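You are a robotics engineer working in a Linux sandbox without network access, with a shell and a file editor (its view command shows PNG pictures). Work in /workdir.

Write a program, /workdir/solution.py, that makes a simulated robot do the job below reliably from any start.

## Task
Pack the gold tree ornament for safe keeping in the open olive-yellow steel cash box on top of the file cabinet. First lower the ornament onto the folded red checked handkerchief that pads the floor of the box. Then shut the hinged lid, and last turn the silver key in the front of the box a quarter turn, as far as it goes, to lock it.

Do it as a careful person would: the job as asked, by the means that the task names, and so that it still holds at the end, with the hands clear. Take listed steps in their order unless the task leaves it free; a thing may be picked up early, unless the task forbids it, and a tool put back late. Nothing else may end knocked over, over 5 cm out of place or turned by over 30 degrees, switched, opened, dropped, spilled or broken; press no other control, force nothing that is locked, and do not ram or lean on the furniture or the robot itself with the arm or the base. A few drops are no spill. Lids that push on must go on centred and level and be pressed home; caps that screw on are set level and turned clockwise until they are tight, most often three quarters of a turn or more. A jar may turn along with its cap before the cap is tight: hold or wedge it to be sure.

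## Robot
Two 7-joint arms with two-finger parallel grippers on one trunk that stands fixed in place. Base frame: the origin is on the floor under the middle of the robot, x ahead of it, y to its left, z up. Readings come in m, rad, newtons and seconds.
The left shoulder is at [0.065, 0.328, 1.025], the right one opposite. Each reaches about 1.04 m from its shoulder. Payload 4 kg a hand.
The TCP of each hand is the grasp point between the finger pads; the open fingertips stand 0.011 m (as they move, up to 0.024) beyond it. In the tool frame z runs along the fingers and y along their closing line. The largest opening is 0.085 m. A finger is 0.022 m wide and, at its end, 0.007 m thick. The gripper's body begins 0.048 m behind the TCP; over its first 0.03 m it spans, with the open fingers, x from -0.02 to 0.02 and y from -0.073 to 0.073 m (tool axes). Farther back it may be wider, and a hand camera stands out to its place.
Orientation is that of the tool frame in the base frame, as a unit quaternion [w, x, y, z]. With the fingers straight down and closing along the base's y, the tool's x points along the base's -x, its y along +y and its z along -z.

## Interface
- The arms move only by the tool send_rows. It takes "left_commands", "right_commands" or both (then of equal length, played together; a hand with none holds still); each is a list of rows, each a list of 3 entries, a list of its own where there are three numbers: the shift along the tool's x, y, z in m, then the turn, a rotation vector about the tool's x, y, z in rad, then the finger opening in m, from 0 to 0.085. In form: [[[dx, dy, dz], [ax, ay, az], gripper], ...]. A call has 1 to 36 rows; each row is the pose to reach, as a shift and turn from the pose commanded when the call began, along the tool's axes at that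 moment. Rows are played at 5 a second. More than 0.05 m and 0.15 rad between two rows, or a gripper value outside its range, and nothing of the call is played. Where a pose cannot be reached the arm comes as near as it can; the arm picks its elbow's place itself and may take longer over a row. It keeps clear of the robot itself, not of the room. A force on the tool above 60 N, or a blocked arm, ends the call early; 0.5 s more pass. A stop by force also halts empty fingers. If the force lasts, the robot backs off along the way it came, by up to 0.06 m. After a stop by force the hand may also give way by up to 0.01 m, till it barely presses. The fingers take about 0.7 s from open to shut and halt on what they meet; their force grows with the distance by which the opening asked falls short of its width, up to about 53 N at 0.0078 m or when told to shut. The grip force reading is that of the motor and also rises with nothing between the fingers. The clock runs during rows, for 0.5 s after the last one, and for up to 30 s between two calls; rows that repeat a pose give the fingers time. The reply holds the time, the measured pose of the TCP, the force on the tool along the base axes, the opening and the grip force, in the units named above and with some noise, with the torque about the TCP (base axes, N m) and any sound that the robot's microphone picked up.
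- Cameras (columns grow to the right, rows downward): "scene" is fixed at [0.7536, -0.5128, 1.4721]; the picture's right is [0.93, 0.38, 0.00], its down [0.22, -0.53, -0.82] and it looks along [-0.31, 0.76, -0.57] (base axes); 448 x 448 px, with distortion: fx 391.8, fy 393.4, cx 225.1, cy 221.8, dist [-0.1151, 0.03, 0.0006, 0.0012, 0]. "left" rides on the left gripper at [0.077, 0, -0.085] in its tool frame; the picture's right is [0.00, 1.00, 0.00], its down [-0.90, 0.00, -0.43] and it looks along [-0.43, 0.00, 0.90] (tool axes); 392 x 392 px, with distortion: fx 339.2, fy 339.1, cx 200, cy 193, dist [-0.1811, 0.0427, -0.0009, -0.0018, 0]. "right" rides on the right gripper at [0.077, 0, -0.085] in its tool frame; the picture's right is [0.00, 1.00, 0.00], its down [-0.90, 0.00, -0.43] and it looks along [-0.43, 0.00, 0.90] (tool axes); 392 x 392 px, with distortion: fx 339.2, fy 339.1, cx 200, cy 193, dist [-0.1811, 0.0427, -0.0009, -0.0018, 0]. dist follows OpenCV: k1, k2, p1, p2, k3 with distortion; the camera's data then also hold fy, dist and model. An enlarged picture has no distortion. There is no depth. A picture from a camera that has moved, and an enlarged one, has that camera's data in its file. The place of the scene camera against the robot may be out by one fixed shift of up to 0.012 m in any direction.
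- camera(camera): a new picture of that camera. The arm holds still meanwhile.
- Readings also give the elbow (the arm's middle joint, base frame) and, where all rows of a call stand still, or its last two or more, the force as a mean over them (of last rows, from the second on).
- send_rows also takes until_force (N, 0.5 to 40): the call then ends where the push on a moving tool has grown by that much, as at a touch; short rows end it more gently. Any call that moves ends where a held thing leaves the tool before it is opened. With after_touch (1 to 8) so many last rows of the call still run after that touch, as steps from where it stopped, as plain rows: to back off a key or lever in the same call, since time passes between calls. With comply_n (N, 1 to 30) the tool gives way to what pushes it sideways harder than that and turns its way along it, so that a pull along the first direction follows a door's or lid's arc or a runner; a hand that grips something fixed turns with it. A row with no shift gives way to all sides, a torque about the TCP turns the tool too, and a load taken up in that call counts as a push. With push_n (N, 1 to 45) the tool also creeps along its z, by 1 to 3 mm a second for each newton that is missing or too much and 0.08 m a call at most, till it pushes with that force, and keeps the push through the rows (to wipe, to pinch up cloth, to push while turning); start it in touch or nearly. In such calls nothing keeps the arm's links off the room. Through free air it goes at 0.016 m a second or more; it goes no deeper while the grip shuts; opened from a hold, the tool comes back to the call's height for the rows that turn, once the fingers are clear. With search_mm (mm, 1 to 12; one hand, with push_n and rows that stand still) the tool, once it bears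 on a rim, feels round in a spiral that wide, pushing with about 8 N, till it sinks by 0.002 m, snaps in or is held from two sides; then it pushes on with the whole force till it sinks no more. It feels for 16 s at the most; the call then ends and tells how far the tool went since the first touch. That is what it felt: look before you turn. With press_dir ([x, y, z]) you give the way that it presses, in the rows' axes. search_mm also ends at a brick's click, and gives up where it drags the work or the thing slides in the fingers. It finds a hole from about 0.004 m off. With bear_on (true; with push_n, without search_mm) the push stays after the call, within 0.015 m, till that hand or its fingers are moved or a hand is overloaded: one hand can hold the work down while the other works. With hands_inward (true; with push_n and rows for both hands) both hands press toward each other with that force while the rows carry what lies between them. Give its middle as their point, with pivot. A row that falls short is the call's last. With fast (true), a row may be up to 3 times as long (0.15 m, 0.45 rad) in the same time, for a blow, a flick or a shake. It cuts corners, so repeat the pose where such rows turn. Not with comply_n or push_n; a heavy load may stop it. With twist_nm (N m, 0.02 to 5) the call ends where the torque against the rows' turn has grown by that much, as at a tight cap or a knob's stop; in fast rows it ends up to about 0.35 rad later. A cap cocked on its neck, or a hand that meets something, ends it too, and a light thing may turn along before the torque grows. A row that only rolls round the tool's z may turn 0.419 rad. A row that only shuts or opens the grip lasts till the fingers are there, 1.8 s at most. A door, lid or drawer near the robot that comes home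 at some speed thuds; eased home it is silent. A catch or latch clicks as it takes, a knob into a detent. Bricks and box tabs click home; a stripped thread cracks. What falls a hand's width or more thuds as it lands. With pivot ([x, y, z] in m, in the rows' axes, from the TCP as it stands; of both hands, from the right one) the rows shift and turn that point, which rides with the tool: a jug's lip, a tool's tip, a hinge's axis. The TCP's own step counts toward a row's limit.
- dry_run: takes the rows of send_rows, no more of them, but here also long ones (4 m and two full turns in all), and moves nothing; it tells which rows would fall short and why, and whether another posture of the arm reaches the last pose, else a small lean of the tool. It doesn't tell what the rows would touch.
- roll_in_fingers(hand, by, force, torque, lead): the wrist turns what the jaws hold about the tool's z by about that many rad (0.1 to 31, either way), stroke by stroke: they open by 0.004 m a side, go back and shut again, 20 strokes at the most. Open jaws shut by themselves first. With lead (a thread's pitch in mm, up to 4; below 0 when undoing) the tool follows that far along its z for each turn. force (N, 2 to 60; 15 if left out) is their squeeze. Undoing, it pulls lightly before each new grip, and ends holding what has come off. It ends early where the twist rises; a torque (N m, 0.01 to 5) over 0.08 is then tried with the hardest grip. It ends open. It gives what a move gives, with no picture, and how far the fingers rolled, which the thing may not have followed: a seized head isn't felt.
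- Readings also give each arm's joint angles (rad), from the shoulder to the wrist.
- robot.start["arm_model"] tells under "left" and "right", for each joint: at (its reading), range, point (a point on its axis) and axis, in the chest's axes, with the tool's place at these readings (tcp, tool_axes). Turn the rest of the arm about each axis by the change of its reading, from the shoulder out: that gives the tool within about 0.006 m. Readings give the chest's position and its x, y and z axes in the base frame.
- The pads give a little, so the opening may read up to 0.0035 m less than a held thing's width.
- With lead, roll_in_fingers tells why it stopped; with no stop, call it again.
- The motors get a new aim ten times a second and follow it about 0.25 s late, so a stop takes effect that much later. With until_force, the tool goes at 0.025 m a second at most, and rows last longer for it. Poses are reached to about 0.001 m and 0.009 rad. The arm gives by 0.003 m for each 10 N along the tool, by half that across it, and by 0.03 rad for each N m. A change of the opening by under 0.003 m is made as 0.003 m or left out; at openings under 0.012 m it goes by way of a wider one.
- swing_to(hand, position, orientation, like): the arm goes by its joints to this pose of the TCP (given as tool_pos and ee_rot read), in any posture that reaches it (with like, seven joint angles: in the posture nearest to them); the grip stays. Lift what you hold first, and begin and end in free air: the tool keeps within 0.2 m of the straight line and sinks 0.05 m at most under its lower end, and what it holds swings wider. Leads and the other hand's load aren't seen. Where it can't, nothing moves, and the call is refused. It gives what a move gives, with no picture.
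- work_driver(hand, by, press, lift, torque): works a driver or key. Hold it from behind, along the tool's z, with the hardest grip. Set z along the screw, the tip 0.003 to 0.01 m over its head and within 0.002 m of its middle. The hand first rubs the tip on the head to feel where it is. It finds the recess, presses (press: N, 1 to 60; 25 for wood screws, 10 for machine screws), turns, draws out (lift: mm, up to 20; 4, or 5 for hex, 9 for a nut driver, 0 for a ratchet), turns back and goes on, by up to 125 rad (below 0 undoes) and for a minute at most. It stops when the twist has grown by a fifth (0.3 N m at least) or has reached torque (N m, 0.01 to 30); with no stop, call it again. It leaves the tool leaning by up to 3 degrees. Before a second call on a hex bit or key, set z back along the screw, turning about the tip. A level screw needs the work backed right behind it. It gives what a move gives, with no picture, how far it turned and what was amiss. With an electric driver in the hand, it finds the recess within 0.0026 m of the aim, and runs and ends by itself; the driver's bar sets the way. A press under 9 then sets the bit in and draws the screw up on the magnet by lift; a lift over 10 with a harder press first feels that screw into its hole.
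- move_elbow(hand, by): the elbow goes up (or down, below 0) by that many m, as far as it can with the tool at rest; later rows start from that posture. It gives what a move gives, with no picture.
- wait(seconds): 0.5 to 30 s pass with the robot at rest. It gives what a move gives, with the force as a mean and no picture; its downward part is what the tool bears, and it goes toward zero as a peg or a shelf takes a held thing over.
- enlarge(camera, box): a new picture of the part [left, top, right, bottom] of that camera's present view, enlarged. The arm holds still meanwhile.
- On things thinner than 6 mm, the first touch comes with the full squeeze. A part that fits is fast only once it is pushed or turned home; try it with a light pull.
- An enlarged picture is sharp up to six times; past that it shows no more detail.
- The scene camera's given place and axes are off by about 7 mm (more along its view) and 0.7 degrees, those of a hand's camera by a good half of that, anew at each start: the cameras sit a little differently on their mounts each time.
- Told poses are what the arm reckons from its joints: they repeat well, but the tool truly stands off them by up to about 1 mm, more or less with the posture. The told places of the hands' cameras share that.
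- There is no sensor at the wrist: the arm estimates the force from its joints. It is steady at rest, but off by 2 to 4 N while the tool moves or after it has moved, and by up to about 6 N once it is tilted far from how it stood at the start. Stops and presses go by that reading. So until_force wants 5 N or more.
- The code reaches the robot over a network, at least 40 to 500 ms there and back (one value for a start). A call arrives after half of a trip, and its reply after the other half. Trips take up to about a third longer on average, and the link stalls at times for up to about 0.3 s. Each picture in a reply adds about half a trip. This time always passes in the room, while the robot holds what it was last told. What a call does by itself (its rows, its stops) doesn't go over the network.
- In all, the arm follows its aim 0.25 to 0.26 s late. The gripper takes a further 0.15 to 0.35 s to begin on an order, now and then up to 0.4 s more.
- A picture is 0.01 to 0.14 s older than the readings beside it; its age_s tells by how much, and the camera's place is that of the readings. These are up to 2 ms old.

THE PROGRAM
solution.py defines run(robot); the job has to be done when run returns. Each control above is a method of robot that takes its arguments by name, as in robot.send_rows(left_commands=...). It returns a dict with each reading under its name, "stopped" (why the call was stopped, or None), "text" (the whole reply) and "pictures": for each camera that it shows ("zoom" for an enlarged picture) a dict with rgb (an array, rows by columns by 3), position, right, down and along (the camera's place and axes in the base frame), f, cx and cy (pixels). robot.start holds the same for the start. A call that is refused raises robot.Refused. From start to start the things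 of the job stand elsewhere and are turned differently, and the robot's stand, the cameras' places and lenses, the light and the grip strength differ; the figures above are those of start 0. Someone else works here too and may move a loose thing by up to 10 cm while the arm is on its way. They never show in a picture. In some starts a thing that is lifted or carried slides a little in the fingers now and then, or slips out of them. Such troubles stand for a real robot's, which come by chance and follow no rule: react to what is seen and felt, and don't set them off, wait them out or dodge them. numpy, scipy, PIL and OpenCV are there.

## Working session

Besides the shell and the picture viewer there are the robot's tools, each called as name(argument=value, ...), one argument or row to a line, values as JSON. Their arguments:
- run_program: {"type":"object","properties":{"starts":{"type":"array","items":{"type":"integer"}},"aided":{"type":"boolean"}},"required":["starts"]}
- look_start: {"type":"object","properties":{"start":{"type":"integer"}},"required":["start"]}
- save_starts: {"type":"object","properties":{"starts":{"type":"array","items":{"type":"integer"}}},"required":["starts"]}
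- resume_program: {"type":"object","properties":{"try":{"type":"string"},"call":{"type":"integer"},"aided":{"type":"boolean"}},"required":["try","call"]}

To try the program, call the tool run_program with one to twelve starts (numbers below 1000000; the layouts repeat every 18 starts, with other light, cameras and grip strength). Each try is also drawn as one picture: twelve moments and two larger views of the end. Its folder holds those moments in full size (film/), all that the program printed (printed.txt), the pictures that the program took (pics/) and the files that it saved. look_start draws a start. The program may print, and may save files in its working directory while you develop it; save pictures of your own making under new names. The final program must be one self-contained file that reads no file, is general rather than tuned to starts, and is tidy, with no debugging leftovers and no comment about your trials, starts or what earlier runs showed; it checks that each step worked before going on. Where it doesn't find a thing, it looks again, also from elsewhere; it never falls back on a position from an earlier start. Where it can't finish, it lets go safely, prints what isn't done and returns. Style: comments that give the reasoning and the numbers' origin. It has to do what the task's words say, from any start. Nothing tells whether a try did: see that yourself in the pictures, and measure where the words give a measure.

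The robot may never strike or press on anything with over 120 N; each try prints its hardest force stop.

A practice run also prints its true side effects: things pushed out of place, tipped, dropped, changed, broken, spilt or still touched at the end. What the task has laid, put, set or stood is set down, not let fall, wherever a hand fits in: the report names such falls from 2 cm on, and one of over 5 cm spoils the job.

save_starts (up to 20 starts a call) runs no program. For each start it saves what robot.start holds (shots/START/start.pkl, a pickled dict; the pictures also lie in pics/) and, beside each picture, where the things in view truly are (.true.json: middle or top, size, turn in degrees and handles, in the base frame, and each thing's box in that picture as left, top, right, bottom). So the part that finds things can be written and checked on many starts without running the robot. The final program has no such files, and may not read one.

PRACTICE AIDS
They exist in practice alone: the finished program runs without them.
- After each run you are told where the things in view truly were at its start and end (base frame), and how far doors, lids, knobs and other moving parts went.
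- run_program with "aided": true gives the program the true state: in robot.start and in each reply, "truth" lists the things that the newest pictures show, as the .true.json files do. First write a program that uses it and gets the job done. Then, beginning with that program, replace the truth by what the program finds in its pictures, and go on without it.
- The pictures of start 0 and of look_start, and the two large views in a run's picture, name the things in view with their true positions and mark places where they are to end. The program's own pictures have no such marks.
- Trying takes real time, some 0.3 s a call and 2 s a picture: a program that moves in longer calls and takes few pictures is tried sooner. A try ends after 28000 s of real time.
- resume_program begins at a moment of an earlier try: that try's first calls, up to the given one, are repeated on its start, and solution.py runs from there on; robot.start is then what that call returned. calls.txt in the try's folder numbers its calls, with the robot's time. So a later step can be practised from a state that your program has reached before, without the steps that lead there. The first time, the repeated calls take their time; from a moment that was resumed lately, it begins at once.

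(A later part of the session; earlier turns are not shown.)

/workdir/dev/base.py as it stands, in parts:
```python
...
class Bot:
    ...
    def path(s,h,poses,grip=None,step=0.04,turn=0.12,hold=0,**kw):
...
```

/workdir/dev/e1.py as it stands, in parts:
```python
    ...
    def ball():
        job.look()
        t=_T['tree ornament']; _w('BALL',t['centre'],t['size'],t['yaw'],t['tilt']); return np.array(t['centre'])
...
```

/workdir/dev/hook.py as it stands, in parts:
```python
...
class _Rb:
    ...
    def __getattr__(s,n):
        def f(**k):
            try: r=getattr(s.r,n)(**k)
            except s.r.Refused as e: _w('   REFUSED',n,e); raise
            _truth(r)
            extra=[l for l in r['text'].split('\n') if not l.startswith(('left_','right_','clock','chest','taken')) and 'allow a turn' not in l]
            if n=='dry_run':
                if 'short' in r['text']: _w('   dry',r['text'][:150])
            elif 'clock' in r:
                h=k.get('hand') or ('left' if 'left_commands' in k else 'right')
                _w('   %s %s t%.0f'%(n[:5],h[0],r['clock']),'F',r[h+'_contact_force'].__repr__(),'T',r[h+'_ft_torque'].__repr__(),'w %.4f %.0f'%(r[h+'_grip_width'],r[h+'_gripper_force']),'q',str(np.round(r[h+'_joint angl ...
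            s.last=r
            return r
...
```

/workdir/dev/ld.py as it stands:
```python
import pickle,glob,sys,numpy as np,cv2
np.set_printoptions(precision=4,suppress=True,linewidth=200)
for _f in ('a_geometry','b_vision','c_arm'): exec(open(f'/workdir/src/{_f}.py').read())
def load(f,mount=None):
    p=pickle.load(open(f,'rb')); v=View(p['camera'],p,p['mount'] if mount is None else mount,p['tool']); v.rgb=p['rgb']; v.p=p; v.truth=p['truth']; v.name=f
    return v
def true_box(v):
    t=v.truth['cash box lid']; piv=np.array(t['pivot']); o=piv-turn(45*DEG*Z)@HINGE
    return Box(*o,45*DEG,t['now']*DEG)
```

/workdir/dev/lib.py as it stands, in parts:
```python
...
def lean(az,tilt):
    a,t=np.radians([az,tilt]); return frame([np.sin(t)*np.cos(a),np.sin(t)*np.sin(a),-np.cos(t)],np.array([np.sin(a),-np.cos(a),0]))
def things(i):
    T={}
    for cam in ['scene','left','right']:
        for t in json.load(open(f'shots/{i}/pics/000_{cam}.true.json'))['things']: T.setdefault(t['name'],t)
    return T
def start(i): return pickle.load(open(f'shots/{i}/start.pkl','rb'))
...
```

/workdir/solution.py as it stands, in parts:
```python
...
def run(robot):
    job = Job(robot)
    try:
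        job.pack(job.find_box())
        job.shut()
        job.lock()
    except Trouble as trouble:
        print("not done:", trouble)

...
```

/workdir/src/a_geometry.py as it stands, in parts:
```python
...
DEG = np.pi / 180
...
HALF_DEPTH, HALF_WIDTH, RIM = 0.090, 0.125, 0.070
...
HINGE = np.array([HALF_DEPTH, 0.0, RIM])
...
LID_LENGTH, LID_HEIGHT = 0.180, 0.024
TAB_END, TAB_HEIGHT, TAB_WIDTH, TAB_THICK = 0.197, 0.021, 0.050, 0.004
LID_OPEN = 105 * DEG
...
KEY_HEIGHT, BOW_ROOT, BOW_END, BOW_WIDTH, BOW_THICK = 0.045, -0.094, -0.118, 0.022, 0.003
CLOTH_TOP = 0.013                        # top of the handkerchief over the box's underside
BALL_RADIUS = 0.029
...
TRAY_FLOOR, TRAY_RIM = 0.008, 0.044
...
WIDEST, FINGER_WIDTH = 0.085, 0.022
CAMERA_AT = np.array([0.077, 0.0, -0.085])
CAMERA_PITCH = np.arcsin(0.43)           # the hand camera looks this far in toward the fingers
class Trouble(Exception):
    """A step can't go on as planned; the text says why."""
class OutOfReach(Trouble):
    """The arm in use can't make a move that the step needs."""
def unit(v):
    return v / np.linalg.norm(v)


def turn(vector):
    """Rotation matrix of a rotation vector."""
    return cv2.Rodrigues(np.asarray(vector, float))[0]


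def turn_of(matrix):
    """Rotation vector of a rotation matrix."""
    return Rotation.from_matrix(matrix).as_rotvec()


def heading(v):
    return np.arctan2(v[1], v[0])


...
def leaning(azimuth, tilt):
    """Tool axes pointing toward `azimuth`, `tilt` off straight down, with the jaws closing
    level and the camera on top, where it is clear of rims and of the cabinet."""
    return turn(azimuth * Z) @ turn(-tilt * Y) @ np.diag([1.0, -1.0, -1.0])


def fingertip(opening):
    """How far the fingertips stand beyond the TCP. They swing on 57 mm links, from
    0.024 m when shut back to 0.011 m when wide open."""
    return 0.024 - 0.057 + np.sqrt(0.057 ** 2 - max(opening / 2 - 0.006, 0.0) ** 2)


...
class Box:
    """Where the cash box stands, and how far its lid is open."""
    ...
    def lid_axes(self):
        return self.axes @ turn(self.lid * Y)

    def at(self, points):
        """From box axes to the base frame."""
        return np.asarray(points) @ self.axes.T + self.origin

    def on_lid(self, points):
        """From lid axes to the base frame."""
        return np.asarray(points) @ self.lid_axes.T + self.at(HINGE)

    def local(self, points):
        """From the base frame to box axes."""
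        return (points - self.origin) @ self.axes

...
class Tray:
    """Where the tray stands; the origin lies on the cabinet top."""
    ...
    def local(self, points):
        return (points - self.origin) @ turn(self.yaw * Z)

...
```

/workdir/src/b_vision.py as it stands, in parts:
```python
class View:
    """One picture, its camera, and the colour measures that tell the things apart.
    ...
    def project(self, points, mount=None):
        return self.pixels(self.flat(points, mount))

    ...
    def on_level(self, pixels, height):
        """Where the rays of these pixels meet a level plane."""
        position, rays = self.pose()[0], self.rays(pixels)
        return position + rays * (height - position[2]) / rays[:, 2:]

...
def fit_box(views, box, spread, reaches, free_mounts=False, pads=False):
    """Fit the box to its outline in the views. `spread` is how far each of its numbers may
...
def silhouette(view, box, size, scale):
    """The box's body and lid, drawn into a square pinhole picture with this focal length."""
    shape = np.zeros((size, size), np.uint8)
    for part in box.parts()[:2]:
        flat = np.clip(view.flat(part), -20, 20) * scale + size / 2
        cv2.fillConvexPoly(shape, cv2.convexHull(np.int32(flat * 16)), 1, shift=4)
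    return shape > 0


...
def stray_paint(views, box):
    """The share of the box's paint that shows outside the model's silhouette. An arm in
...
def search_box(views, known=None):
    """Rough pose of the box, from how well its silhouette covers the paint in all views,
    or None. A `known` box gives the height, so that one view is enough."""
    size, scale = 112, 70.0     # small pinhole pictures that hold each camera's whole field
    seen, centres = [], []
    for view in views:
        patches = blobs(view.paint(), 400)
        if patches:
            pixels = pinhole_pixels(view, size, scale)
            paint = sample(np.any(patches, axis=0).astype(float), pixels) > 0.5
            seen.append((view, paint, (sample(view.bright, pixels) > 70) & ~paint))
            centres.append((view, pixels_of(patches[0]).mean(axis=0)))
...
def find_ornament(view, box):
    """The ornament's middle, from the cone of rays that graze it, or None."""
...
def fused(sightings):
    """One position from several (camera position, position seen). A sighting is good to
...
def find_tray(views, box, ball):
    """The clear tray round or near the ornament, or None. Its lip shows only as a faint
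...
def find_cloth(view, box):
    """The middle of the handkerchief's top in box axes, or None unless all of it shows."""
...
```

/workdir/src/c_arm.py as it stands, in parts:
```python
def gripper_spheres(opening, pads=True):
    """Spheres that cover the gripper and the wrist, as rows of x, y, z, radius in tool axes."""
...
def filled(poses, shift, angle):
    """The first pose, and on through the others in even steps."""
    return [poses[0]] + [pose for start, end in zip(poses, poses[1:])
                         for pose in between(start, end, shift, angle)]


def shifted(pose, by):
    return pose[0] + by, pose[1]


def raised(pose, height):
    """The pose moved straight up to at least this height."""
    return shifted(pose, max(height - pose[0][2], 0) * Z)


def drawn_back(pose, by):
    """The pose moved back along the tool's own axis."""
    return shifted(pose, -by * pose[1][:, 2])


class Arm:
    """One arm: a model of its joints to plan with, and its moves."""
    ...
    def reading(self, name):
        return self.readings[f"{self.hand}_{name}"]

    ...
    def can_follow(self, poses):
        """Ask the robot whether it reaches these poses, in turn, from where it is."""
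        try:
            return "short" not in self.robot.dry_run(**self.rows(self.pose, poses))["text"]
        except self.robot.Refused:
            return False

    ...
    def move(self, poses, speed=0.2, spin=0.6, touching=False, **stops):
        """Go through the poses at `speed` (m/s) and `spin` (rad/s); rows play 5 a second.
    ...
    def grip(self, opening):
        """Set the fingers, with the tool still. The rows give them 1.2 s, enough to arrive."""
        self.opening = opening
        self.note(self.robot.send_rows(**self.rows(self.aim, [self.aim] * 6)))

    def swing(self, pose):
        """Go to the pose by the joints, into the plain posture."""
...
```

```bash
cd /workdir; sed -i 's/for part in box.parts()\[:2\]:/for part in box.parts():/; s/"""The box.s body and lid, drawn into a square/"""The box, drawn into a square/' src/b_vision.py
cat > src/d_job.py <<'EOF'
# Openings. The ornament reads 0.059 to 0.061 across its facets. The grip rises by 7 N for
# each mm that the opening falls short, so this squeezes it with 25 to 35 N and the tab with 20.
BALL_OPEN, BALL_WIDTH, BALL_GRIP = 0.072, 0.060, 0.0555
TAB_OPEN, TAB_GRIP = 0.068, 0.047
# Heights over the cabinet top. The ornament is carried low, in case it slips.
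CARRY = RIM + BALL_RADIUS + 0.015
OVER_LID = 0.38             # the open lid ends at 0.27
# Directions that the hand may point in, counted from straight out of its shoulder.
AZIMUTHS = np.arange(-105, 106, 15) * DEG
FELT = 8                    # a touch; the force reading alone wanders by up to 4 N


@dataclass(frozen=True)
class Grasp:
    """How the hand holds the ornament: the tool's `tilt` off straight down, its `spin` about
    its own axis, and how far the ornament's middle lies `ahead` of the TCP. Tilt and spin
    together slant the jaws' line, so that one finger can stay above a rim close by."""
    tilt: float
    spin: float
    ahead: float

    def pose(self, ball, azimuth):
        return drawn_back((ball, leaning(azimuth, self.tilt) @ turn(self.spin * Z)), self.ahead)

    @property
    def cost(self):
        """Upright and deep grasps hold best. The fingertips end 0.019 ahead of the TCP."""
        return 0.1 * self.tilt + 0.05 * abs(self.spin) + 25 * self.ahead


GRASPS = [Grasp(tilt * DEG, spin * DEG, ahead) for tilt, spin, ahead in product(
    range(0, 61, 10), range(-90, 91, 15), (0.002, 0.007, 0.012))]


def tab_pose(box, tilt):
    """The pads on the two ends of the lid's tab, 3 mm clear of the lid itself. The jaws'
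    line is parallel to the hinge, so the tab can pivot between them as the lid turns."""
    axes, along = leaning(box.yaw, tilt), box.lid_axes[:, 0]
    reach = 0.003 + 0.008 * abs(axes[:, 2] @ along) + FINGER_WIDTH / 2 * abs(axes[:, 0] @ along)
    point = box.on_lid([-LID_LENGTH - reach, 0, TAB_HEIGHT])
    return drawn_back((point, axes), fingertip(TAB_WIDTH) - 0.008)


def lid_arc(box, tilts, lids):
    """Tab poses at these lid angles. The tool's tilt goes from the first of `tilts`, with
    the lid wide open, to the second, with it shut."""
    return [tab_pose(replace(box, lid=lid), np.interp(lid, (0, LID_OPEN), tilts[::-1]))
            for lid in lids]


def key_pose(box, tilt, roll):
    """The pads round the key's bow, with the whole hand rolled about the key's axis in the
    way that locks. Unrolled, the jaws close level."""
    axes = turn(-roll * box.axes[:, 0]) @ leaning(box.yaw, tilt)
    return drawn_back((box.at([-0.108, 0, KEY_HEIGHT]), axes), fingertip(0) - 0.008)


class Job:
    def __init__(self, robot):
        self.robot = robot
        readings = dict(robot.start)
        self.arms = {hand: Arm(robot, hand, readings) for hand in ("left", "right")}
        self.mounts = {camera: np.zeros(6) for camera in ("scene", "left", "right")}
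        self.arm = None             # the arm in use
        self.surveyed = None        # the arm whose camera has surveyed the box
        self.shunned = None         # the arm that last fell short in this step
        self.box = self.tray = None
        self.cloth = None           # the middle of the handkerchief's top, in box axes
        self.ball = None            # where the ornament was last seen
        self.grasp = None           # how it is held, while it is
        self.picked_at = None       # the pose at which it was gripped
        self.latched = False

    def log(self, *a):
        pass

    # Moving

    def room(self, spheres, poses):
        """For each pose, the gap between these spheres on the tool and the nearest thing."""
        positions, axes = map(np.array, zip(*poses))
        centres = (positions[:, None] + spheres[:, :3] @ axes.transpose(0, 2, 1)).reshape(-1, 3)
        distance = np.min([t.distance(centres) for t in (self.box, self.tray) if t], axis=0)
        return (distance.reshape(len(poses), -1) - spheres[:, 3]).min(axis=1)

    def route(self, goal):
        """The lowest clear way to a pose: straight, round a side of the lid, or over it."""
        box, here = self.box, self.arm.pose
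        spheres, enough = gripper_spheres(self.arm.opening), 0.025
        if self.grasp:
            spheres, enough = np.vstack([spheres, [0, 0, self.grasp.ahead, BALL_RADIUS]]), 0.014
        enough = min(enough, *self.room(spheres, [here, goal])) - 0.002
        routes = [[goal]]
        for height in (CARRY, 0.16, 0.25, OVER_LID):
            up, down = raised(here, box.z + height), raised(goal, box.z + height)
            side = np.sign(box.local(here[0] + goal[0] - box.origin)[1])
            detours = [[(box.at([x, side * (HALF_WIDTH + y), height]), here[1])]
                       for x, y in ((0.04, 0.04), (0.0, 0.07))]
            routes += [[up, *detour, down, goal] for detour in [[], *detours]]
        return next((route for route in routes
                     if self.room(spheres, filled([here, *route], 0.01, 0.1)).min() >= enough), None)

    def rise(self, arm):
        """Lift a hand to over the open lid, or as near to that as it gets."""
        with suppress(OutOfReach):
            arm.move([raised(arm.pose, self.box.z + OVER_LID)])

    def swing_over(self, pose):
        self.rise(self.arm)
        self.arm.swing(raised(pose, self.box.z + OVER_LID))

    def enter(self, ways):
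        """Go to the beginning of the first of these ways that the robot says it can follow
        to the end, if need be from a fresh posture. Returns that way's index."""
        for fresh in (False, True) if ways else ():
            if fresh:
                self.log("fresh posture")
                self.swing_over(ways[0][0])
            for index, way in enumerate(ways):
                route = self.route(way[0])
                if route and self.arm.can_follow(route + way[1:]):
                    # The arm follows late; each corner comes twice so that it isn't cut.
                    self.arm.move([pose for pose in route for _ in range(2)],
                                  speed=0.1 if self.grasp else 0.2)
                    return index
        raise OutOfReach(f"the {self.arm.hand} arm has no clear way there")

    def use(self, rating):
        """Take the best rated arm, unless it has just fallen short; park the other one."""
        idle, self.arm = sorted(self.arms.values(), key=lambda a: (a is not self.shunned, rating(a)))
        if self.surveyed is not self.arm:
            self.surveyed = None
            self.rise(idle)
            side = np.sign(idle.shoulder[1])
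            idle.swing((idle.shoulder + [0.22, 0.14 * side, 0.17], leaning(0.5 * side, 0.1)))
            self.survey()
            self.surveyed = self.arm

    def facing(self, point):
        return heading(point - self.arm.shoulder)

    # Looking

    def view_of(self, camera, picture):
        arm = self.arms.get(camera)
        return View(camera, picture, self.mounts[camera], arm and (*arm.pose, arm.width))

    def look(self, camera=None):
        camera = camera or self.arm.hand
        return self.view_of(camera, self.robot.camera(camera=camera)["pictures"][camera])

    def viewpoints(self, target, distance, azimuth, tilt):
        """Up to three easy poses that aim the hand's camera at the target, nearly along
        this azimuth and this many degrees off straight down."""
        poses, changes = [], product(range(-90, 91, 15), range(-20, 21, 10))
        for aside, lower in sorted(changes, key=lambda c: np.hypot(c[0], 2 * c[1])):
            axes = leaning(azimuth + aside * DEG, (tilt + lower) * DEG + CAMERA_PITCH)
            sight = (axes @ turn(-CAMERA_PITCH * Y))[:, 2]
            pose = target - distance * sight - axes @ CAMERA_AT, axes
            if self.room(gripper_spheres(WIDEST), [pose]) > 0.035 and self.arm.margin([pose]) > 0.3:
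                poses.append(pose)
            if len(poses) == 3:
                break
        if not poses:
            raise OutOfReach(f"the {self.arm.hand} hand can't get a view")
        return poses

    def look_at(self, *aim):
        self.arm.opening = WIDEST       # keeps the fingers at the picture's edges
        self.enter([[pose] for pose in self.viewpoints(*aim)])
        return self.look()

    def find_box(self):
        """Find the box in the first pictures, or else with the hands looking round."""
        views = [self.view_of(*item) for item in self.robot.start["pictures"].items()]
        for azimuth in (None, 0, 50, -50):
            if azimuth is not None:
                for arm in self.arms.values():
                    with suppress(OutOfReach):
                        arm.swing((arm.shoulder + [0.35, 0, 0.25], leaning(azimuth * DEG, 1.0)))
                views = [self.look(camera) for camera in self.mounts]
            if box := search_box(views):
                box, shares = fit_box(views, box, [0.03, 0.03, 0.03, 0.2, 0.2], (10, 5, 3), True)
                if sorted(shares)[-2] > 0.35:       # two cameras agree on it
                    self.box = box
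                    self.log("start", shares, stray_paint(views, box))
                    for view in views:
                        self.glimpse_ornament(view)
                    return
            for mount in self.mounts.values():
                mount[:] = 0
        raise Trouble("the box isn't in sight")

    def survey(self):
        """Look at the box from three sides, and fit it together with the cameras' mounts.
        That brings the error from up to 10 mm down to about 2 mm."""
        middle = self.box.at([0.03, 0, 0.09])
        aims = [(middle, distance, self.box.yaw + azimuth * DEG, tilt)
                for distance, azimuth, tilt in ((0.44, -60, 25), (0.40, -10, 35), (0.40, 30, 10))]
        self.swing_over(self.viewpoints(*aims[0])[0])
        views = [self.look_at(*aim) for aim in aims] + [self.look("scene")]
        spread = [0.02, 0.02, 0.02, 0.1, 0.1]
        for anew in (False, True):
            box = search_box(views, self.box) if anew else self.box
            if box:
                box, _ = fit_box(views, box, spread, (14, 7, 3), free_mounts=True)
                box, shares = fit_box(views, box, spread, (6, 3, 3), free_mounts=True, pads=True)
                self.log("shares", shares, stray_paint(views, box))
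                if np.median(shares) > 0.45 and stray_paint(views, box) < 0.03:
                    self.box = box
                    self.log("survey", self.mounts[self.arm.hand])
                    return self.follow_cloth(views)
        raise Trouble("the box isn't where it was, or it moved while being looked at")

    def follow_box(self, views):
        """Bring the box's pose up to date, searching anew if it has moved far."""
        for anew in (False, True):
            box = search_box(views, self.box) if anew else self.box
            if box:
                box, shares = fit_box(views, box, [0.004, 0.004, 0.0005, 0.02, 0.05], (8, 4, 3))
                self.log("shares", shares, stray_paint(views, box))
                if stray_paint(views, box) < 0.03 and max(shares) > 0.3:
                    self.box = box
                    self.log("refit")
                    return self.follow_cloth(views)
        self.surveyed = None
        raise Trouble("the box isn't where it was")

    def follow_cloth(self, views):
        found = [c for view in views if (c := find_cloth(view, self.box)) is not None]
        if found:
            self.cloth = np.mean(found, axis=0)

    def sight_ornament(self, view):
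        """The camera's position and the ornament's middle as seen from there, or None."""
        middle = find_ornament(view, self.box)
        self.log("ball", middle)
        return None if middle is None else (view.pose()[0], middle)

    def glimpse_ornament(self, view):
        """Note the ornament's rough place, if it shows. From afar its height tells the range
        better than its size does."""
        middle = find_ornament(view, self.box)
        if middle is not None:
            self.ball = view.on_level(view.project(middle), self.box.z + TRAY_FLOOR + BALL_RADIUS)[0]
        return middle is not None

    # Packing the ornament

    def locate_ornament(self):
        """Seek the ornament where it was last seen, in the box and round the box; then look
        at it and at its tray from two sides at least. Returns the sightings."""
        self.glimpse_ornament(self.look("scene"))
        places = [] if self.ball is None else [self.ball]
        places += [self.box.at([x, y, BALL_RADIUS]) for x, y in (
            (0, 0), (0.1, -0.25), (0.1, 0.25), (0.3, 0), (-0.2, 0))]
        self.use(lambda arm: -np.linalg.norm(places[0] - arm.shoulder))
        views = []
        for place in places:
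            with suppress(OutOfReach):
                views = [self.look_at(place, 0.33, self.facing(place), 15)]
                if self.glimpse_ornament(views[0]):
                    break
        else:
            raise Trouble("the ornament isn't in sight")
        in_box = np.all(np.abs(self.box.local(self.ball)[:2]) < (HALF_DEPTH, HALF_WIDTH))
        for aside in (60, -50):
            views.append(self.look_at(self.ball, 0.30, self.facing(self.ball) + aside * DEG, 25))
            sightings = [s for view in views if (s := self.sight_ornament(view))]
            tray = self.tray if in_box else find_tray(views, self.box, self.ball)
            if len(sightings) > 1 and (tray or in_box):
                break
        self.follow_box([*views, self.look("scene")])
        self.tray = tray or self.tray
        self.log("tray", tray and tray.origin, tray and tray.yaw / DEG)
        self.ball = fused(sightings)
        self.log("ball", self.ball)
        return sightings

    def ease(self, ball, grasps, enough):
        """How well each grasp works from each azimuth on an ornament at `ball`: the lesser of
        its room over `enough` and its joints' margin over 0.5 rad, and 1 at the most."""
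        azimuths = self.facing(ball) + AZIMUTHS
        swept = np.vstack([gripper_spheres(BALL_WIDTH)] + [
            gripper_spheres(BALL_OPEN) - [0, 0, back, 0] for back in (0, 0.02, 0.05)])
        room = [self.room(swept, [grasp.pose(ball, a) for a in azimuths]) for grasp in grasps]
        margin = {tilt: [self.arm.margin([(ball, leaning(a, tilt)), (ball + 0.08 * Z, leaning(a, tilt))])
                         for a in azimuths] for tilt in {grasp.tilt for grasp in grasps}}
        margin = [margin[grasp.tilt] for grasp in grasps]
        return np.minimum(np.minimum(np.divide(room, enough), np.divide(margin, 0.5)), 1), azimuths

    def rest(self):
        """Where the ornament's middle is to come."""
        if self.cloth is None:
            self.surveyed = None
            raise Trouble("the handkerchief isn't in sight")
        return self.box.at(self.cloth + BALL_RADIUS * Z)

    def plan_pick(self):
        """The best grasps, one for each azimuth, that work both where the ornament lies and
        on the handkerchief. The hand only turns about the vertical in between, so the
        ornament stays upright. Returns (grasp, azimuth there, azimuth at the handkerchief)."""
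        pick, there = self.ease(self.ball, GRASPS, 0.010)
        place, here = self.ease(self.rest(), GRASPS, 0.012)
        pick, place = pick[:, :, None], place[:, None, :]
        score = (np.minimum(pick, place) + 0.15 * (pick + place)
                 - 0.05 * np.abs(there[:, None] - here) - 0.03 * np.abs(AZIMUTHS)[:, None]
                 - np.array([grasp.cost for grasp in GRASPS])[:, None, None])
        score[np.minimum(pick, place) < 0.1] = -np.inf
        plans = []
        for a in np.argsort(-score.max(axis=(0, 2)))[:6]:
            g, b = np.unravel_index(score[:, a].argmax(), score[:, a].shape)
            if np.isfinite(score[g, a, b]):
                plans.append((GRASPS[g], there[a], here[b]))
                self.log("plan", score[g, a, b], pick[g, a, 0], place[g, 0, b], np.array([GRASPS[g].tilt / DEG, GRASPS[g].spin / DEG, GRASPS[g].ahead, there[a] / DEG, here[b] / DEG]))
        return plans

    def pick_up(self):
        sightings = self.locate_ornament()
        arm, carry, plans = self.arm, self.box.z + CARRY, self.plan_pick()
        ways = []
        for grasp, there, here in plans:
            low, down = grasp.pose(self.ball, there), grasp.pose(self.rest(), here)
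            ways.append([drawn_back(low, 0.12), low, raised(low, carry), raised(down, carry), down])
        arm.opening = BALL_OPEN
        grasp, azimuth, _ = plans[self.enter(ways)]
        # Close in along the fingers, and make sure each time that the ornament is still there.
        for back in (0.05, 0.0, None):
            sighting = self.sight_ornament(self.look())
            if not sighting or np.linalg.norm(sighting[1] - self.ball) > 0.012:
                raise Trouble("the ornament has moved")
            sightings.append(sighting)
            self.ball = fused(sightings)
            if back is not None and arm.move([drawn_back(grasp.pose(self.ball, azimuth), back)],
                                             speed=0.05, until_force=FELT):
                raise Trouble("the hand met something on its way to the ornament")
        self.log("ball", self.ball)
        arm.grip(BALL_GRIP)
        self.grasp, self.picked_at = grasp, arm.pose
        self.check_hold()
        arm.move([shifted(arm.aim, max(carry - self.ball[2], 0.02) * Z)], speed=0.06, touching=True)

    def holds_ornament(self):
        """With nothing between them the jaws would have gone on to BALL_GRIP, and read 0 N."""
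        return abs(self.arm.width - BALL_WIDTH) < 0.005 and self.arm.reading("gripper_force") > 6

    def check_hold(self):
        if not self.holds_ornament():
            raise Trouble("the ornament isn't in the fingers")

    def held_at(self, view):
        """The ornament's middle in tool axes. It may have slid, but only along the pads."""
        self.check_hold()
        position, axes = self.arm.pose
        sighting = self.sight_ornament(view)
        seen = (sighting[1] - position) @ axes if sighting else self.grasp.ahead * Z
        self.log("held", seen)
        return seen * [1, 0, 1]

    def set_down(self):
        arm, grasp = self.arm, self.grasp
        self.check_hold()
        self.follow_box([self.look(), self.look("scene")])
        (ease,), azimuths = self.ease(self.rest(), [grasp], 0.012)
        turned = [np.linalg.norm(turn_of(grasp.pose(self.ball, a)[1] @ arm.pose[1].T)) for a in azimuths]
        order = [k for k in np.argsort(0.05 * np.array(turned) - ease)[:5] if ease[k] > 0.1]
        rest, over = self.rest(), (CARRY - CLOTH_TOP - BALL_RADIUS) * Z
        downs = [grasp.pose(rest, azimuths[k]) for k in order]
        axes = downs[self.enter([[shifted(down, over), down] for down in downs])][1]
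        view = self.look()
        self.follow_box([view, self.look("scene")])
        if np.linalg.norm(self.rest() - rest) > 0.01:
            raise Trouble("the box has moved")
        # Lower it, the last part slowly, until the handkerchief is felt to bear it.
        down = self.rest() - axes @ self.held_at(view), axes
        arm.move([shifted(down, over)])
        touched = (arm.move([shifted(down, 0.015 * Z)], speed=0.05, until_force=FELT)
                   or arm.move([shifted(down, -0.012 * Z)], speed=0.012, until_force=6))
        self.log("lowered", touched, arm.pose[0] - down[0])
        if arm.pose[0][2] - down[0][2] > 0.012:
            arm.move([shifted(down, over)], speed=0.05)
            raise Trouble("the ornament or the hand met something above the handkerchief")
        self.release(BALL_OPEN)

    def release(self, opening):
        """Open the fingers and draw them back the way they point."""
        self.arm.grip(opening)
        self.grasp = None
        with suppress(OutOfReach):
            self.arm.move([drawn_back(self.arm.pose, 0.06)], speed=0.06)

    def pack(self):
        """An ornament that has slipped is picked up again, wherever it lies, and lowered."""
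        if not self.grasp:
            self.pick_up()
        self.set_down()
        self.ball = self.rest()
        view = self.look_at(self.box.at([0, 0, RIM]), 0.36, heading(self.arm.pose[1][:, 2] + self.arm.pose[1][:, 0]), 10)
        self.follow_box([view])
        sighting = self.sight_ornament(view)
        if not sighting or np.linalg.norm(sighting[1] - self.rest()) > 0.025:
            raise Trouble("the ornament doesn't lie on the middle of the handkerchief")

    # Shutting the lid

    def face_box(self, height):
        """Take the arm that faces the box's front more squarely, and look at the box from there."""
        self.use(lambda arm: unit(self.box.origin - arm.shoulder) @ self.box.axes[:, 0])
        view = self.look_at(self.box.at([0.0, 0, height]), 0.36, self.box.yaw, 20)
        self.follow_box([view, self.look("scene")])

    def lower_lid(self):
        """Pinch the tab and guide the lid all the way: let go early, it would fall."""
        arm, box = self.arm, self.box
        options = [np.array(tilts) * DEG for tilts in ((45, 45), (45, 30), (30, 20), (55, 45))]
        arcs = [lid_arc(box, tilts, np.linspace(box.lid, 0, 7)) for tilts in options]
        order = np.argsort([-min(arm.margin(arc), 0.4) for arc in arcs], kind="stable")
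        self.log("lid plans", [arm.margin(arc) for arc in arcs])
        arm.opening = TAB_OPEN
        best = order[self.enter([[drawn_back(arcs[k][0], 0.05), *arcs[k]] for k in order])]
        if arm.move(arcs[best][:1], speed=0.04, until_force=FELT):
            raise Trouble("the hand met something on its way to the lid's tab")
        arm.grip(TAB_GRIP)
        if abs(arm.width - TAB_WIDTH) > 0.002:
            raise Trouble("the lid's tab isn't in the fingers")
        clicks = arm.clicks
        arm.move(lid_arc(box, options[best], np.linspace(box.lid, 8 * DEG, 25)), speed=0.08, touching=True)
        arm.move(lid_arc(box, options[best], np.linspace(8 * DEG, -2 * DEG, 4)), speed=0.02, touching=True, until_force=12)
        self.log("home", arm.pose[0] - arcs[best][-1][0])
        self.latched = arm.clicks > clicks
        self.box = replace(box, lid=0.0)
        self.release(TAB_OPEN)

    def shut(self):
        self.face_box(0.12)
        if self.box.lid > 8 * DEG:
            self.lower_lid()
        self.face_box(RIM)
        if self.box.lid > 3 * DEG or not self.latched:
            raise Trouble("the lid isn't shut")

    # Locking

    def grip_key(self, start, end, opening):
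        """Grip the bow with the hand rolled by `start`, leaning so that it can roll on to
        `end`. Returns the lean."""
        arm, box = self.arm, self.box
        tilts = np.arange(25, 56, 5) * DEG
        arcs = [[key_pose(box, t, roll) for roll in np.linspace(start, end, 4)] for t in tilts]
        ease = [min(arm.margin(arc) / 0.4, 1,
                    self.room(gripper_spheres(opening, pads=False), arc).min() / 0.015) for arc in arcs]
        self.log("key plans", ease)
        order = [k for k in np.argsort(0.1 * np.abs(tilts - 45 * DEG) - ease) if ease[k] > 0.2]
        arm.opening = opening
        best = order[self.enter([[drawn_back(arcs[k][0], 0.05), *arcs[k]] for k in order])]
        if arm.move(arcs[best][:1], speed=0.04, until_force=FELT):
            raise Trouble("the hand met something on its way to the key")
        arm.grip(0.0)
        return tilts[best]

    def roll_key(self, tilt, start, end):
        self.arm.move([key_pose(self.box, tilt, roll) for roll in np.linspace(start, end, 16)],
                      spin=0.3, touching=True)

    def lock(self):
        self.face_box(RIM)
        arm = self.arm
        clicks = arm.clicks
        tilt = self.grip_key(0, 45 * DEG, 0.04)
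        self.roll_key(tilt, 0, 45 * DEG)
        self.release(0.04)
        tilt = self.grip_key(-45 * DEG, 2 * DEG, 0.025)
        self.roll_key(tilt, -45 * DEG, 2 * DEG)
        self.release(0.025)
        self.log("clicks", arm.clicks - clicks)
        self.face_box(RIM)

    # Retries

    def recover(self):
        """After a hitch: keep hold of the ornament, but let go of anything else."""
        if self.arm and not (self.grasp and self.holds_ornament()):
            with suppress(Trouble):
                self.release(min(max(self.arm.opening, self.arm.width + 0.012), WIDEST))

    def persist(self, step, tries):
        """Do a step, starting over from a fresh look after each hitch. Returns whether it worked."""
        self.shunned = None
        for _ in range(tries):
            try:
                step()
                return True
            except Trouble as trouble:
                print(f"{step.__name__}: {trouble}")
                self.log("TROUBLE", trouble)
                if isinstance(trouble, OutOfReach):
                    self.shunned = self.arm
                self.recover()
        return False


def run(robot):
    job = Job(robot)
    steps = [(job.find_box, 1), (job.pack, 8), (job.shut, 4), (job.lock, 4)]
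    for step, tries in steps:
        if not job.persist(step, tries):
            print("not done:", step.__name__)
            break
EOF
cat > dev/t11.py <<'EOF'
exec(open('dev/ld.py').read()); exec(open('src/d_job.py').read())
import time,json
sys.path.insert(0,'dev'); from kin import things
class R: pass
def job_for(i):
    r=R(); r.start=pickle.load(open(f'shots/{i}/start.pkl','rb')); j=Job(r); T=things(i)
    o=np.array(T['cash box lid']['pivot'])-turn(45*DEG*Z)@HINGE; j.box=Box(*o,45*DEG,105*DEG)
    j.tray=Tray(j.box.at([0.11,-0.21,0]),45*DEG); j.cloth=np.array([0,0,CLOTH_TOP]); return j
if __name__=='__main__':
  for i in map(int,sys.argv[1:]):
    j=job_for(i); j.arm=j.arms['left']
    for dx,dy in ((0,0),(0.056,-0.028),(0.056,0.028),(-0.056,0.028),(-0.056,-0.028),(0,0.028),(0,-0.028)):
        j.ball=j.box.at([0.11+dx,-0.21+dy,0.037]); L=[]; j.log=lambda *a:L.append(a); t=time.time(); j.plan_pick()
        print(i,(dx,dy),'n',len(L),'%.2f pick %.2f place %.2f'%L[0][1:4] if L else None,L[0][4] if L else '','%.1fs'%(time.time()-t),flush=True)
EOF
python3 dev/t11.py 5 0 11 10
```

```text
5 (0, 0) n 6 1.25 pick 1.00 place 1.00 [  0.       0.       0.002  -26.1346 -30.7428] 1.7s
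5 (0.056, -0.028) n 4 0.04 pick 0.41 place 0.46 [30.     90.      0.012  37.3199 -0.7428] 1.8s
5 (0.056, 0.028) n 3 -0.02 pick 0.36 place 0.35 [30.     75.      0.012  69.1182 74.2572] 1.6s
5 (-0.056, 0.028) n 0 None  1.6s
5 (-0.056, -0.028) n 5 0.02 pick 0.33 place 0.75 [ 30.      90.       0.012  -46.2607 -75.7428] 1.6s
5 (0, 0.028) n 6 0.83 pick 1.00 place 1.00 [ 20.     -90.       0.012   49.6552  74.2572] 1.6s
5 (0, -0.028) n 6 1.22 pick 1.00 place 1.00 [ 10.       0.       0.002  -41.8654 -45.7428] 1.6s
0 (0, 0) n 5 0.93 pick 1.00 place 1.00 [20.     30.      0.012  -0.9974 -0.4099] 1.8s
0 (0.056, -0.028) n 1 0.10 pick 0.37 place 1.00 [ 30.      90.       0.012   16.4276 -15.4099] 1.9s
0 (0.056, 0.028) n 0 None  1.8s
0 (-0.056, 0.028) n 0 None  1.7s
0 (-0.056, -0.028) n 2 0.02 pick 0.28 place 1.00 [ 30.      90.       0.012  -50.5729 -45.4099] 1.8s
0 (0, 0.028) n 3 0.85 pick 0.99 place 1.00 [20.     60.      0.012  30.0262 59.5901] 1.8s
0 (0, -0.028) n 5 0.93 pick 1.00 place 1.00 [ 30.      15.       0.012  -16.959  -15.4099] 1.8s
11 (0, 0) n 3 0.42 pick 0.49 place 1.00 [ 30.      30.       0.007    1.0567 -27.6448] 1.9s
11 (0.056, -0.028) n 0 None  1.9s
11 (0.056, 0.028) n 0 None  1.9s
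11 (-0.056, 0.028) n 0 None  1.8s
11 (-0.056, -0.028) n 1 -0.01 pick 0.24 place 1.00 [ 30.      90.       0.012  -33.1235 -27.6448] 1.9s
11 (0, 0.028) n 1 0.20 pick 0.44 place 1.00 [ 30.      60.       0.012   17.0479 -27.6448] 1.9s
11 (0, -0.028) n 3 0.47 pick 0.54 place 1.00 [ 40.      15.       0.007  -14.8806 -57.6448] 1.9s
10 (0, 0) n 3 0.42 pick 0.49 place 1.00 [ 30.      30.       0.007    0.207  -28.8196] 1.8s
10 (0.056, -0.028) n 0 None  1.9s
10 (0.056, 0.028) n 0 None  1.8s
10 (-0.056, 0.028) n 0 None  1.8s
10 (-0.056, -0.028) n 2 -0.01 pick 0.25 place 1.00 [ 30.      90.       0.012  -33.9662 -28.8196] 1.8s
10 (0, 0.028) n 1 0.20 pick 0.44 place 1.00 [ 30.      60.       0.012   16.1723 -28.8196] 1.8s
10 (0, -0.028) n 3 0.45 pick 0.52 place 1.00 [ 40.      15.       0.007  -15.7054 -58.8196] 1.8s
```

```bash
cd /workdir; cat > dev/t12.py <<'EOF'
exec(open('dev/t11.py').read().split("if __name__")[0])
import functools
def spheres(op,ahead,off):
    s=np.vstack([gripper_spheres(BALL_WIDTH)]+[gripper_spheres(op)-[0,0,b,0] for b in (0,0.02,0.05)]); return s-[off,0,ahead,0]
tilts=np.arange(0,66,5); spins=np.arange(-120,121,15); azs=np.arange(-90,91,10)
for i in (5,0,11):
    j=job_for(i)
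    for dx,dy in ((0,0),(0.056,-0.028),(0.056,0.028),(-0.056,0.028),(-0.056,-0.028)):
        ball=j.box.at([0.11+dx,-0.21+dy,0.037])
        for h in ('left','right'):
            j.arm=j.arms[h]; f=j.facing(ball)
            M={(t,a):j.arm.margin([(ball,leaning(f+a*DEG,t*DEG))]) for t in tilts for a in azs}
            c=[(t,a,s) for (t,a),m in M.items() if m>0.2 for s in spins]
            if not c: print(i,(dx,dy),h,'unreachable'); continue
            poses=[(ball,leaning(f+a*DEG,t*DEG)@turn(s*DEG*Z)) for t,a,s in c]; out=[]
            for op,ahead,offs in ((0.072,0.012,[0]),(0.069,0.012,[0]),(0.069,0.016,[0]),(0.069,0.012,[-0.006,0.006]),(0.069,0.016,[-0.006,0.006])):
                r=np.max([j.room(spheres(op,ahead,o),poses) for o in offs],0); k=r.argmax(); out.append('%.1f(%d,%d,%d)'%(r[k]*1e3,*c[k]))
            print(i,(dx,dy),h,'mintilt',min(t for t,a,s in c),*out,flush=True)
EOF
python3 dev/t12.py
```

```text
5 (0, 0) left mintilt 0 22.3(0,-90,-105) 22.3(0,-90,-105) 26.3(0,-90,-105) 22.3(0,-90,-105) 26.3(0,-90,-90)
5 (0, 0) right mintilt 0 22.3(0,-90,-45) 22.3(0,-90,-60) 26.3(0,-90,-45) 22.3(0,-90,-45) 26.3(0,-90,-30)
5 (0.056, -0.028) left mintilt 0 4.2(30,70,-90) 4.2(30,70,-90) 7.9(30,70,-90) 4.5(30,50,90) 8.0(30,40,105)
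5 (0.056, -0.028) right mintilt 10 4.1(30,10,90) 4.1(30,10,90) 7.9(30,10,90) 4.5(30,-20,105) 8.0(30,10,105)
5 (0.056, 0.028) left mintilt 0 3.8(30,80,75) 3.8(30,80,75) 7.3(30,90,90) 4.5(30,90,90) 7.9(30,90,-105)
5 (0.056, 0.028) right mintilt 10 4.5(30,50,-90) 4.5(30,50,-90) 7.9(30,50,-90) 4.5(30,30,90) 8.0(30,40,-105)
5 (-0.056, 0.028) left mintilt 0 -2.5(15,-90,-105) -2.5(15,-90,-105) 0.1(15,-90,-105) 0.0(5,90,-120) 0.1(25,90,45)
5 (-0.056, 0.028) right mintilt 0 2.4(30,90,-90) 2.4(30,90,-90) 5.9(30,90,-105) 3.4(35,80,-120) 7.1(30,90,-90)
5 (-0.056, -0.028) left mintilt 0 3.8(30,-90,-105) 3.8(30,-90,-105) 7.4(30,-90,-90) 4.5(30,-90,-90) 7.9(30,-90,-90)
5 (-0.056, -0.028) right mintilt 0 3.1(30,-70,90) 3.1(30,-70,90) 7.0(30,-70,90) 3.4(35,-60,120) 7.2(30,-70,90)
0 (0, 0) left mintilt 15 15.9(15,10,15) 15.9(15,10,15) 19.1(15,30,30) 18.2(15,10,15) 20.5(15,30,30)
0 (0, 0) right mintilt 30 13.1(30,10,15) 14.0(30,10,0) 16.3(30,10,15) 15.2(35,30,-15) 16.9(45,40,-15)
0 (0.056, -0.028) left mintilt 25 3.7(30,40,105) 3.7(30,40,105) 7.4(30,30,90) 4.5(30,40,90) 8.0(30,30,105)
0 (0.056, -0.028) right mintilt 45 0.0(50,-20,30) 0.4(50,-20,30) 2.5(45,-10,45) 2.7(45,0,-45) 5.5(45,0,-45)
0 (0.056, 0.028) left mintilt 15 1.6(35,60,-120) 1.7(35,60,-120) 4.9(35,60,-120) 3.4(35,60,-120) 6.7(30,60,60)
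0 (0.056, 0.028) right mintilt 40 0.0(45,20,45) 0.0(45,20,45) 1.8(45,20,45) 2.7(45,20,45) 5.5(45,20,45)
0 (-0.056, 0.028) left mintilt 5 -4.0(5,-60,0) -3.8(30,80,45) -1.8(25,80,45) -0.5(5,0,-15) 0.3(30,80,45)
0 (-0.056, 0.028) right mintilt 20 -3.2(35,50,45) -3.0(35,50,45) -0.3(30,40,45) 0.2(35,50,45) 2.7(35,50,45)
0 (-0.056, -0.028) left mintilt 15 3.3(30,-30,105) 3.3(30,-30,105) 6.9(30,-20,90) 3.4(35,-20,120) 7.1(30,-20,90)
0 (-0.056, -0.028) right mintilt 20 1.6(35,-50,-60) 1.7(35,-50,-60) 4.9(35,-50,-60) 3.4(35,-50,-60) 6.7(35,-50,-60)
11 (0, 0) left mintilt 30 7.4(35,30,30) 7.4(35,30,30) 9.7(30,20,45) 10.4(35,30,30) 12.3(40,40,30)
11 (0, 0) right mintilt 50 5.5(50,10,15) 5.5(50,10,15) 8.9(50,10,15) 9.4(50,10,15) 11.8(50,0,15)
11 (0.056, -0.028) left mintilt 40 0.1(50,20,30) 0.7(50,20,30) 3.0(50,20,30) 2.7(45,20,45) 3.0(45,20,45)
11 (0.056, -0.028) right unreachable
11 (0.056, 0.028) left mintilt 30 -10.5(65,40,-120) -10.5(65,40,-120) -8.3(50,40,60) -9.1(40,40,45) -8.2(50,40,60)
11 (0.056, 0.028) right mintilt 65 -12.3(65,0,-120) -12.3(65,0,-120) -10.9(65,0,-15) -12.5(65,0,-15) -11.0(65,0,90)
11 (-0.056, 0.028) left mintilt 20 -4.8(20,-30,0) -4.8(20,-30,0) -4.0(20,10,0) -1.0(20,30,15) -1.4(20,10,0)
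11 (-0.056, 0.028) right mintilt 35 -4.0(50,40,15) -4.0(35,20,30) -3.0(40,30,30) -2.3(40,20,30) 0.0(40,30,30)
11 (-0.056, -0.028) left mintilt 30 2.7(30,-20,90) 2.7(30,-20,90) 6.7(30,-20,90) 3.4(35,-20,120) 7.1(30,-20,90)
11 (-0.056, -0.028) right mintilt 35 -1.1(45,-30,-30) -1.9(45,-30,-30) 0.0(45,-30,-30) 1.5(40,-20,-45) 2.1(50,-20,-30)
```

```bash
cd /workdir; cat > dev/t12.py <<'EOF'
exec(open('dev/t11.py').read().split("if __name__")[0])
def spheres(op,ahead,off):
    s=np.vstack([gripper_spheres(BALL_WIDTH)]+[gripper_spheres(op)-[0,0,b,0] for b in (0,0.02,0.05)]); return s-[off,0,ahead,0]
tilts=np.arange(0,66,5); spins=np.arange(-120,121,15); azs=np.arange(-90,111,10)
def fam(d):   # ball centre d outside the pad's rectangle
    tip=fingertip(0.06)
    if d<0: return [(o,tip+d) for o in (0,-0.011-d,0.011+d)]
    return [(0,tip+d)]+[(s*(0.011+d*np.sin(a)),tip+d*np.cos(a)) for s in (-1,1) for a in (0,0.6,1.2)]
for i in (5,0,11):
    j=job_for(i)
    for dx,dy in ((0.056,-0.028),(0.056,0.028),(0.05,0.018),(-0.056,0.028),(-0.056,-0.028)):
        ball=j.box.at([0.11+dx,-0.21+dy,0.037])
        for h in ('left','right'):
            j.arm=j.arms[h]; f=j.facing(ball)
            M={(t,a):j.arm.margin([drawn_back((ball,leaning(f+a*DEG,t*DEG)),0.02)]) for t in tilts for a in azs}
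            c=[(t,a,s) for (t,a),m in M.items() if m>0.12 for s in spins]
            if not c: print(i,(dx,dy),h,'unreachable'); continue
            poses=[(ball,leaning(f+a*DEG,t*DEG)@turn(s*DEG*Z)) for t,a,s in c]; out=[]
            for d in (-0.005,0.0,0.004,0.008,0.011):
                r=np.array([j.room(spheres(0.07,ahead,o),poses) for o,ahead in fam(d)]); n,k=np.unravel_index(r.argmax(),r.shape); out.append('%.1f(%d,%d,%d|%d)'%(r[n,k]*1e3,*c[k],fam(d)[n][0]*1e3))
            print(i,(dx,dy),h,*out,flush=True)
EOF
python3 dev/t12.py
```

```text
5 (0.056, -0.028) left 5.9(30,50,90|-5) 11.7(40,80,-45|-11) 15.5(40,80,-45|-13) 19.0(40,70,-45|-15) 21.7(40,80,-45|-17)
5 (0.056, -0.028) right 6.0(30,-20,105|5) 11.6(40,30,-45|-11) 15.5(40,30,-45|-13) 19.0(40,20,-45|-15) 21.7(40,30,-45|-17)
5 (0.056, 0.028) left 6.0(30,100,75|-5) 11.0(30,100,105|11) 14.5(30,100,105|11) 18.3(30,80,-120|15) 21.0(30,80,60|-17)
5 (0.056, 0.028) right 5.9(30,50,-90|0) 10.9(30,60,75|-11) 14.5(30,20,60|-13) 18.2(30,20,60|-15) 20.9(30,30,-120|17)
5 (0.05, 0.018) left 8.5(25,100,-90|-5) 14.2(30,70,45|-11) 17.6(35,70,45|-13) 21.2(35,80,45|-15) 23.9(35,80,45|-17)
5 (0.05, 0.018) right 8.8(25,60,-90|0) 14.0(35,10,45|-11) 17.6(35,20,45|-13) 21.2(35,20,45|-15) 23.9(35,20,45|-17)
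5 (-0.056, 0.028) left 1.6(35,110,45|-5) 7.0(35,110,45|-11) 10.8(35,110,45|-13) 14.5(35,110,45|-15) 17.0(35,110,45|-17)
5 (-0.056, 0.028) right 5.4(30,110,75|-5) 11.7(40,100,45|-11) 15.5(40,100,45|-13) 19.0(40,100,45|-15) 21.7(40,100,45|-17)
5 (-0.056, -0.028) left 5.9(30,-90,-90|-5) 10.9(30,-80,-75|-11) 14.5(30,-90,-120|13) 18.3(30,-90,-120|15) 21.0(30,-90,-120|17)
5 (-0.056, -0.028) right 4.9(30,-70,90|5) 9.9(35,-40,-60|-11) 12.8(30,-60,120|11) 15.8(30,-50,120|11) 18.6(25,-60,90|11)
0 (0.056, -0.028) left 5.9(30,40,90|-5) 11.0(30,30,75|-11) 14.5(30,30,75|-11) 18.1(30,40,120|15) 19.8(30,40,120|11)
0 (0.056, -0.028) right 3.8(45,-20,45|-5) 10.6(40,10,-45|-11) 14.6(40,10,-45|-13) 16.8(40,10,-45|-15) 19.7(55,30,-30|-21)
0 (0.056, 0.028) left 4.8(35,60,60|-5) 10.7(30,60,60|-11) 14.1(30,60,60|-13) 17.0(35,60,60|-15) 19.5(35,60,60|-17)
0 (0.056, 0.028) right 3.8(45,20,45|-5) 10.3(40,20,45|-11) 13.8(40,20,45|-14) 16.3(40,20,45|-18) 18.1(40,20,45|-21)
0 (0.05, 0.018) left 8.6(30,60,45|-5) 14.2(30,60,45|-11) 17.6(30,60,45|-11) 20.8(35,60,45|-15) 22.5(30,60,60|-11)
0 (0.05, 0.018) right 5.9(60,20,30|-5) 12.0(55,20,30|-11) 15.5(40,10,45|-13) 19.0(40,20,45|-15) 21.7(40,20,45|-17)
0 (-0.056, 0.028) left 0.0(30,80,45|-5) 4.7(40,80,30|-11) 8.2(40,80,30|-13) 12.0(40,80,30|-15) 15.0(40,80,30|-17)
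0 (-0.056, 0.028) right 1.7(45,60,45|-5) 7.2(50,60,30|-11) 10.8(35,50,45|-13) 14.7(35,50,45|-15) 17.7(35,50,45|-17)
0 (-0.056, -0.028) left 4.9(30,-30,105|0) 9.9(35,10,120|11) 12.7(30,-10,120|11) 16.5(30,-10,120|11) 18.7(25,-10,90|11)
0 (-0.056, -0.028) right 4.8(35,-50,-60|-5) 9.9(35,-40,120|11) 12.0(35,-50,-45|-11) 15.6(30,-30,120|15) 18.5(30,-30,120|17)
11 (0.056, -0.028) left 3.7(40,20,45|-5) 5.2(60,40,-30|-11) 8.6(40,20,60|-14) 10.0(40,20,60|-15) 12.1(65,40,-15|-21)
11 (0.056, -0.028) right 1.9(60,0,-30|-5) 5.0(60,0,-30|-11) 6.9(65,10,-30|-14) 10.2(65,10,-30|-18) 12.1(65,0,-15|-21)
11 (0.056, 0.028) left -1.8(55,50,45|-5) 1.5(55,50,45|-11) 4.3(60,50,45|-14) 7.1(60,50,45|-18) 9.2(60,50,45|-21)
11 (0.056, 0.028) right -1.6(60,10,45|-5) 2.6(60,10,45|-11) 5.3(60,10,45|-14) 8.1(60,10,45|-18) 10.2(60,10,45|-21)
11 (0.05, 0.018) left 0.7(40,40,45|-5) 4.6(60,50,45|-11) 7.6(60,50,45|-13) 10.7(60,50,45|-15) 12.9(60,50,45|-17)
11 (0.05, 0.018) right 0.4(55,10,45|-5) 6.2(55,10,45|-11) 9.4(55,10,45|-13) 12.6(55,10,45|-15) 15.0(55,10,45|-17)
11 (-0.056, 0.028) left -1.9(20,30,15|-5) 2.0(25,50,30|-11) 4.9(20,30,15|-14) 8.4(55,60,15|-18) 11.2(55,60,15|-21)
11 (-0.056, 0.028) right -1.2(30,10,30|-5) 4.8(40,30,30|-11) 8.3(40,30,30|-13) 12.1(40,30,30|-15) 14.3(40,30,30|-17)
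11 (-0.056, -0.028) left 4.9(30,-30,105|0) 9.9(35,10,120|11) 12.8(30,0,105|11) 16.3(30,-10,120|11) 18.8(25,-10,90|11)
11 (-0.056, -0.028) right 3.2(40,-30,-45|-5) 8.8(40,-30,-45|-11) 10.7(35,-20,-45|-13) 14.7(35,-20,-45|-15) 17.6(35,-20,-45|-17)
```

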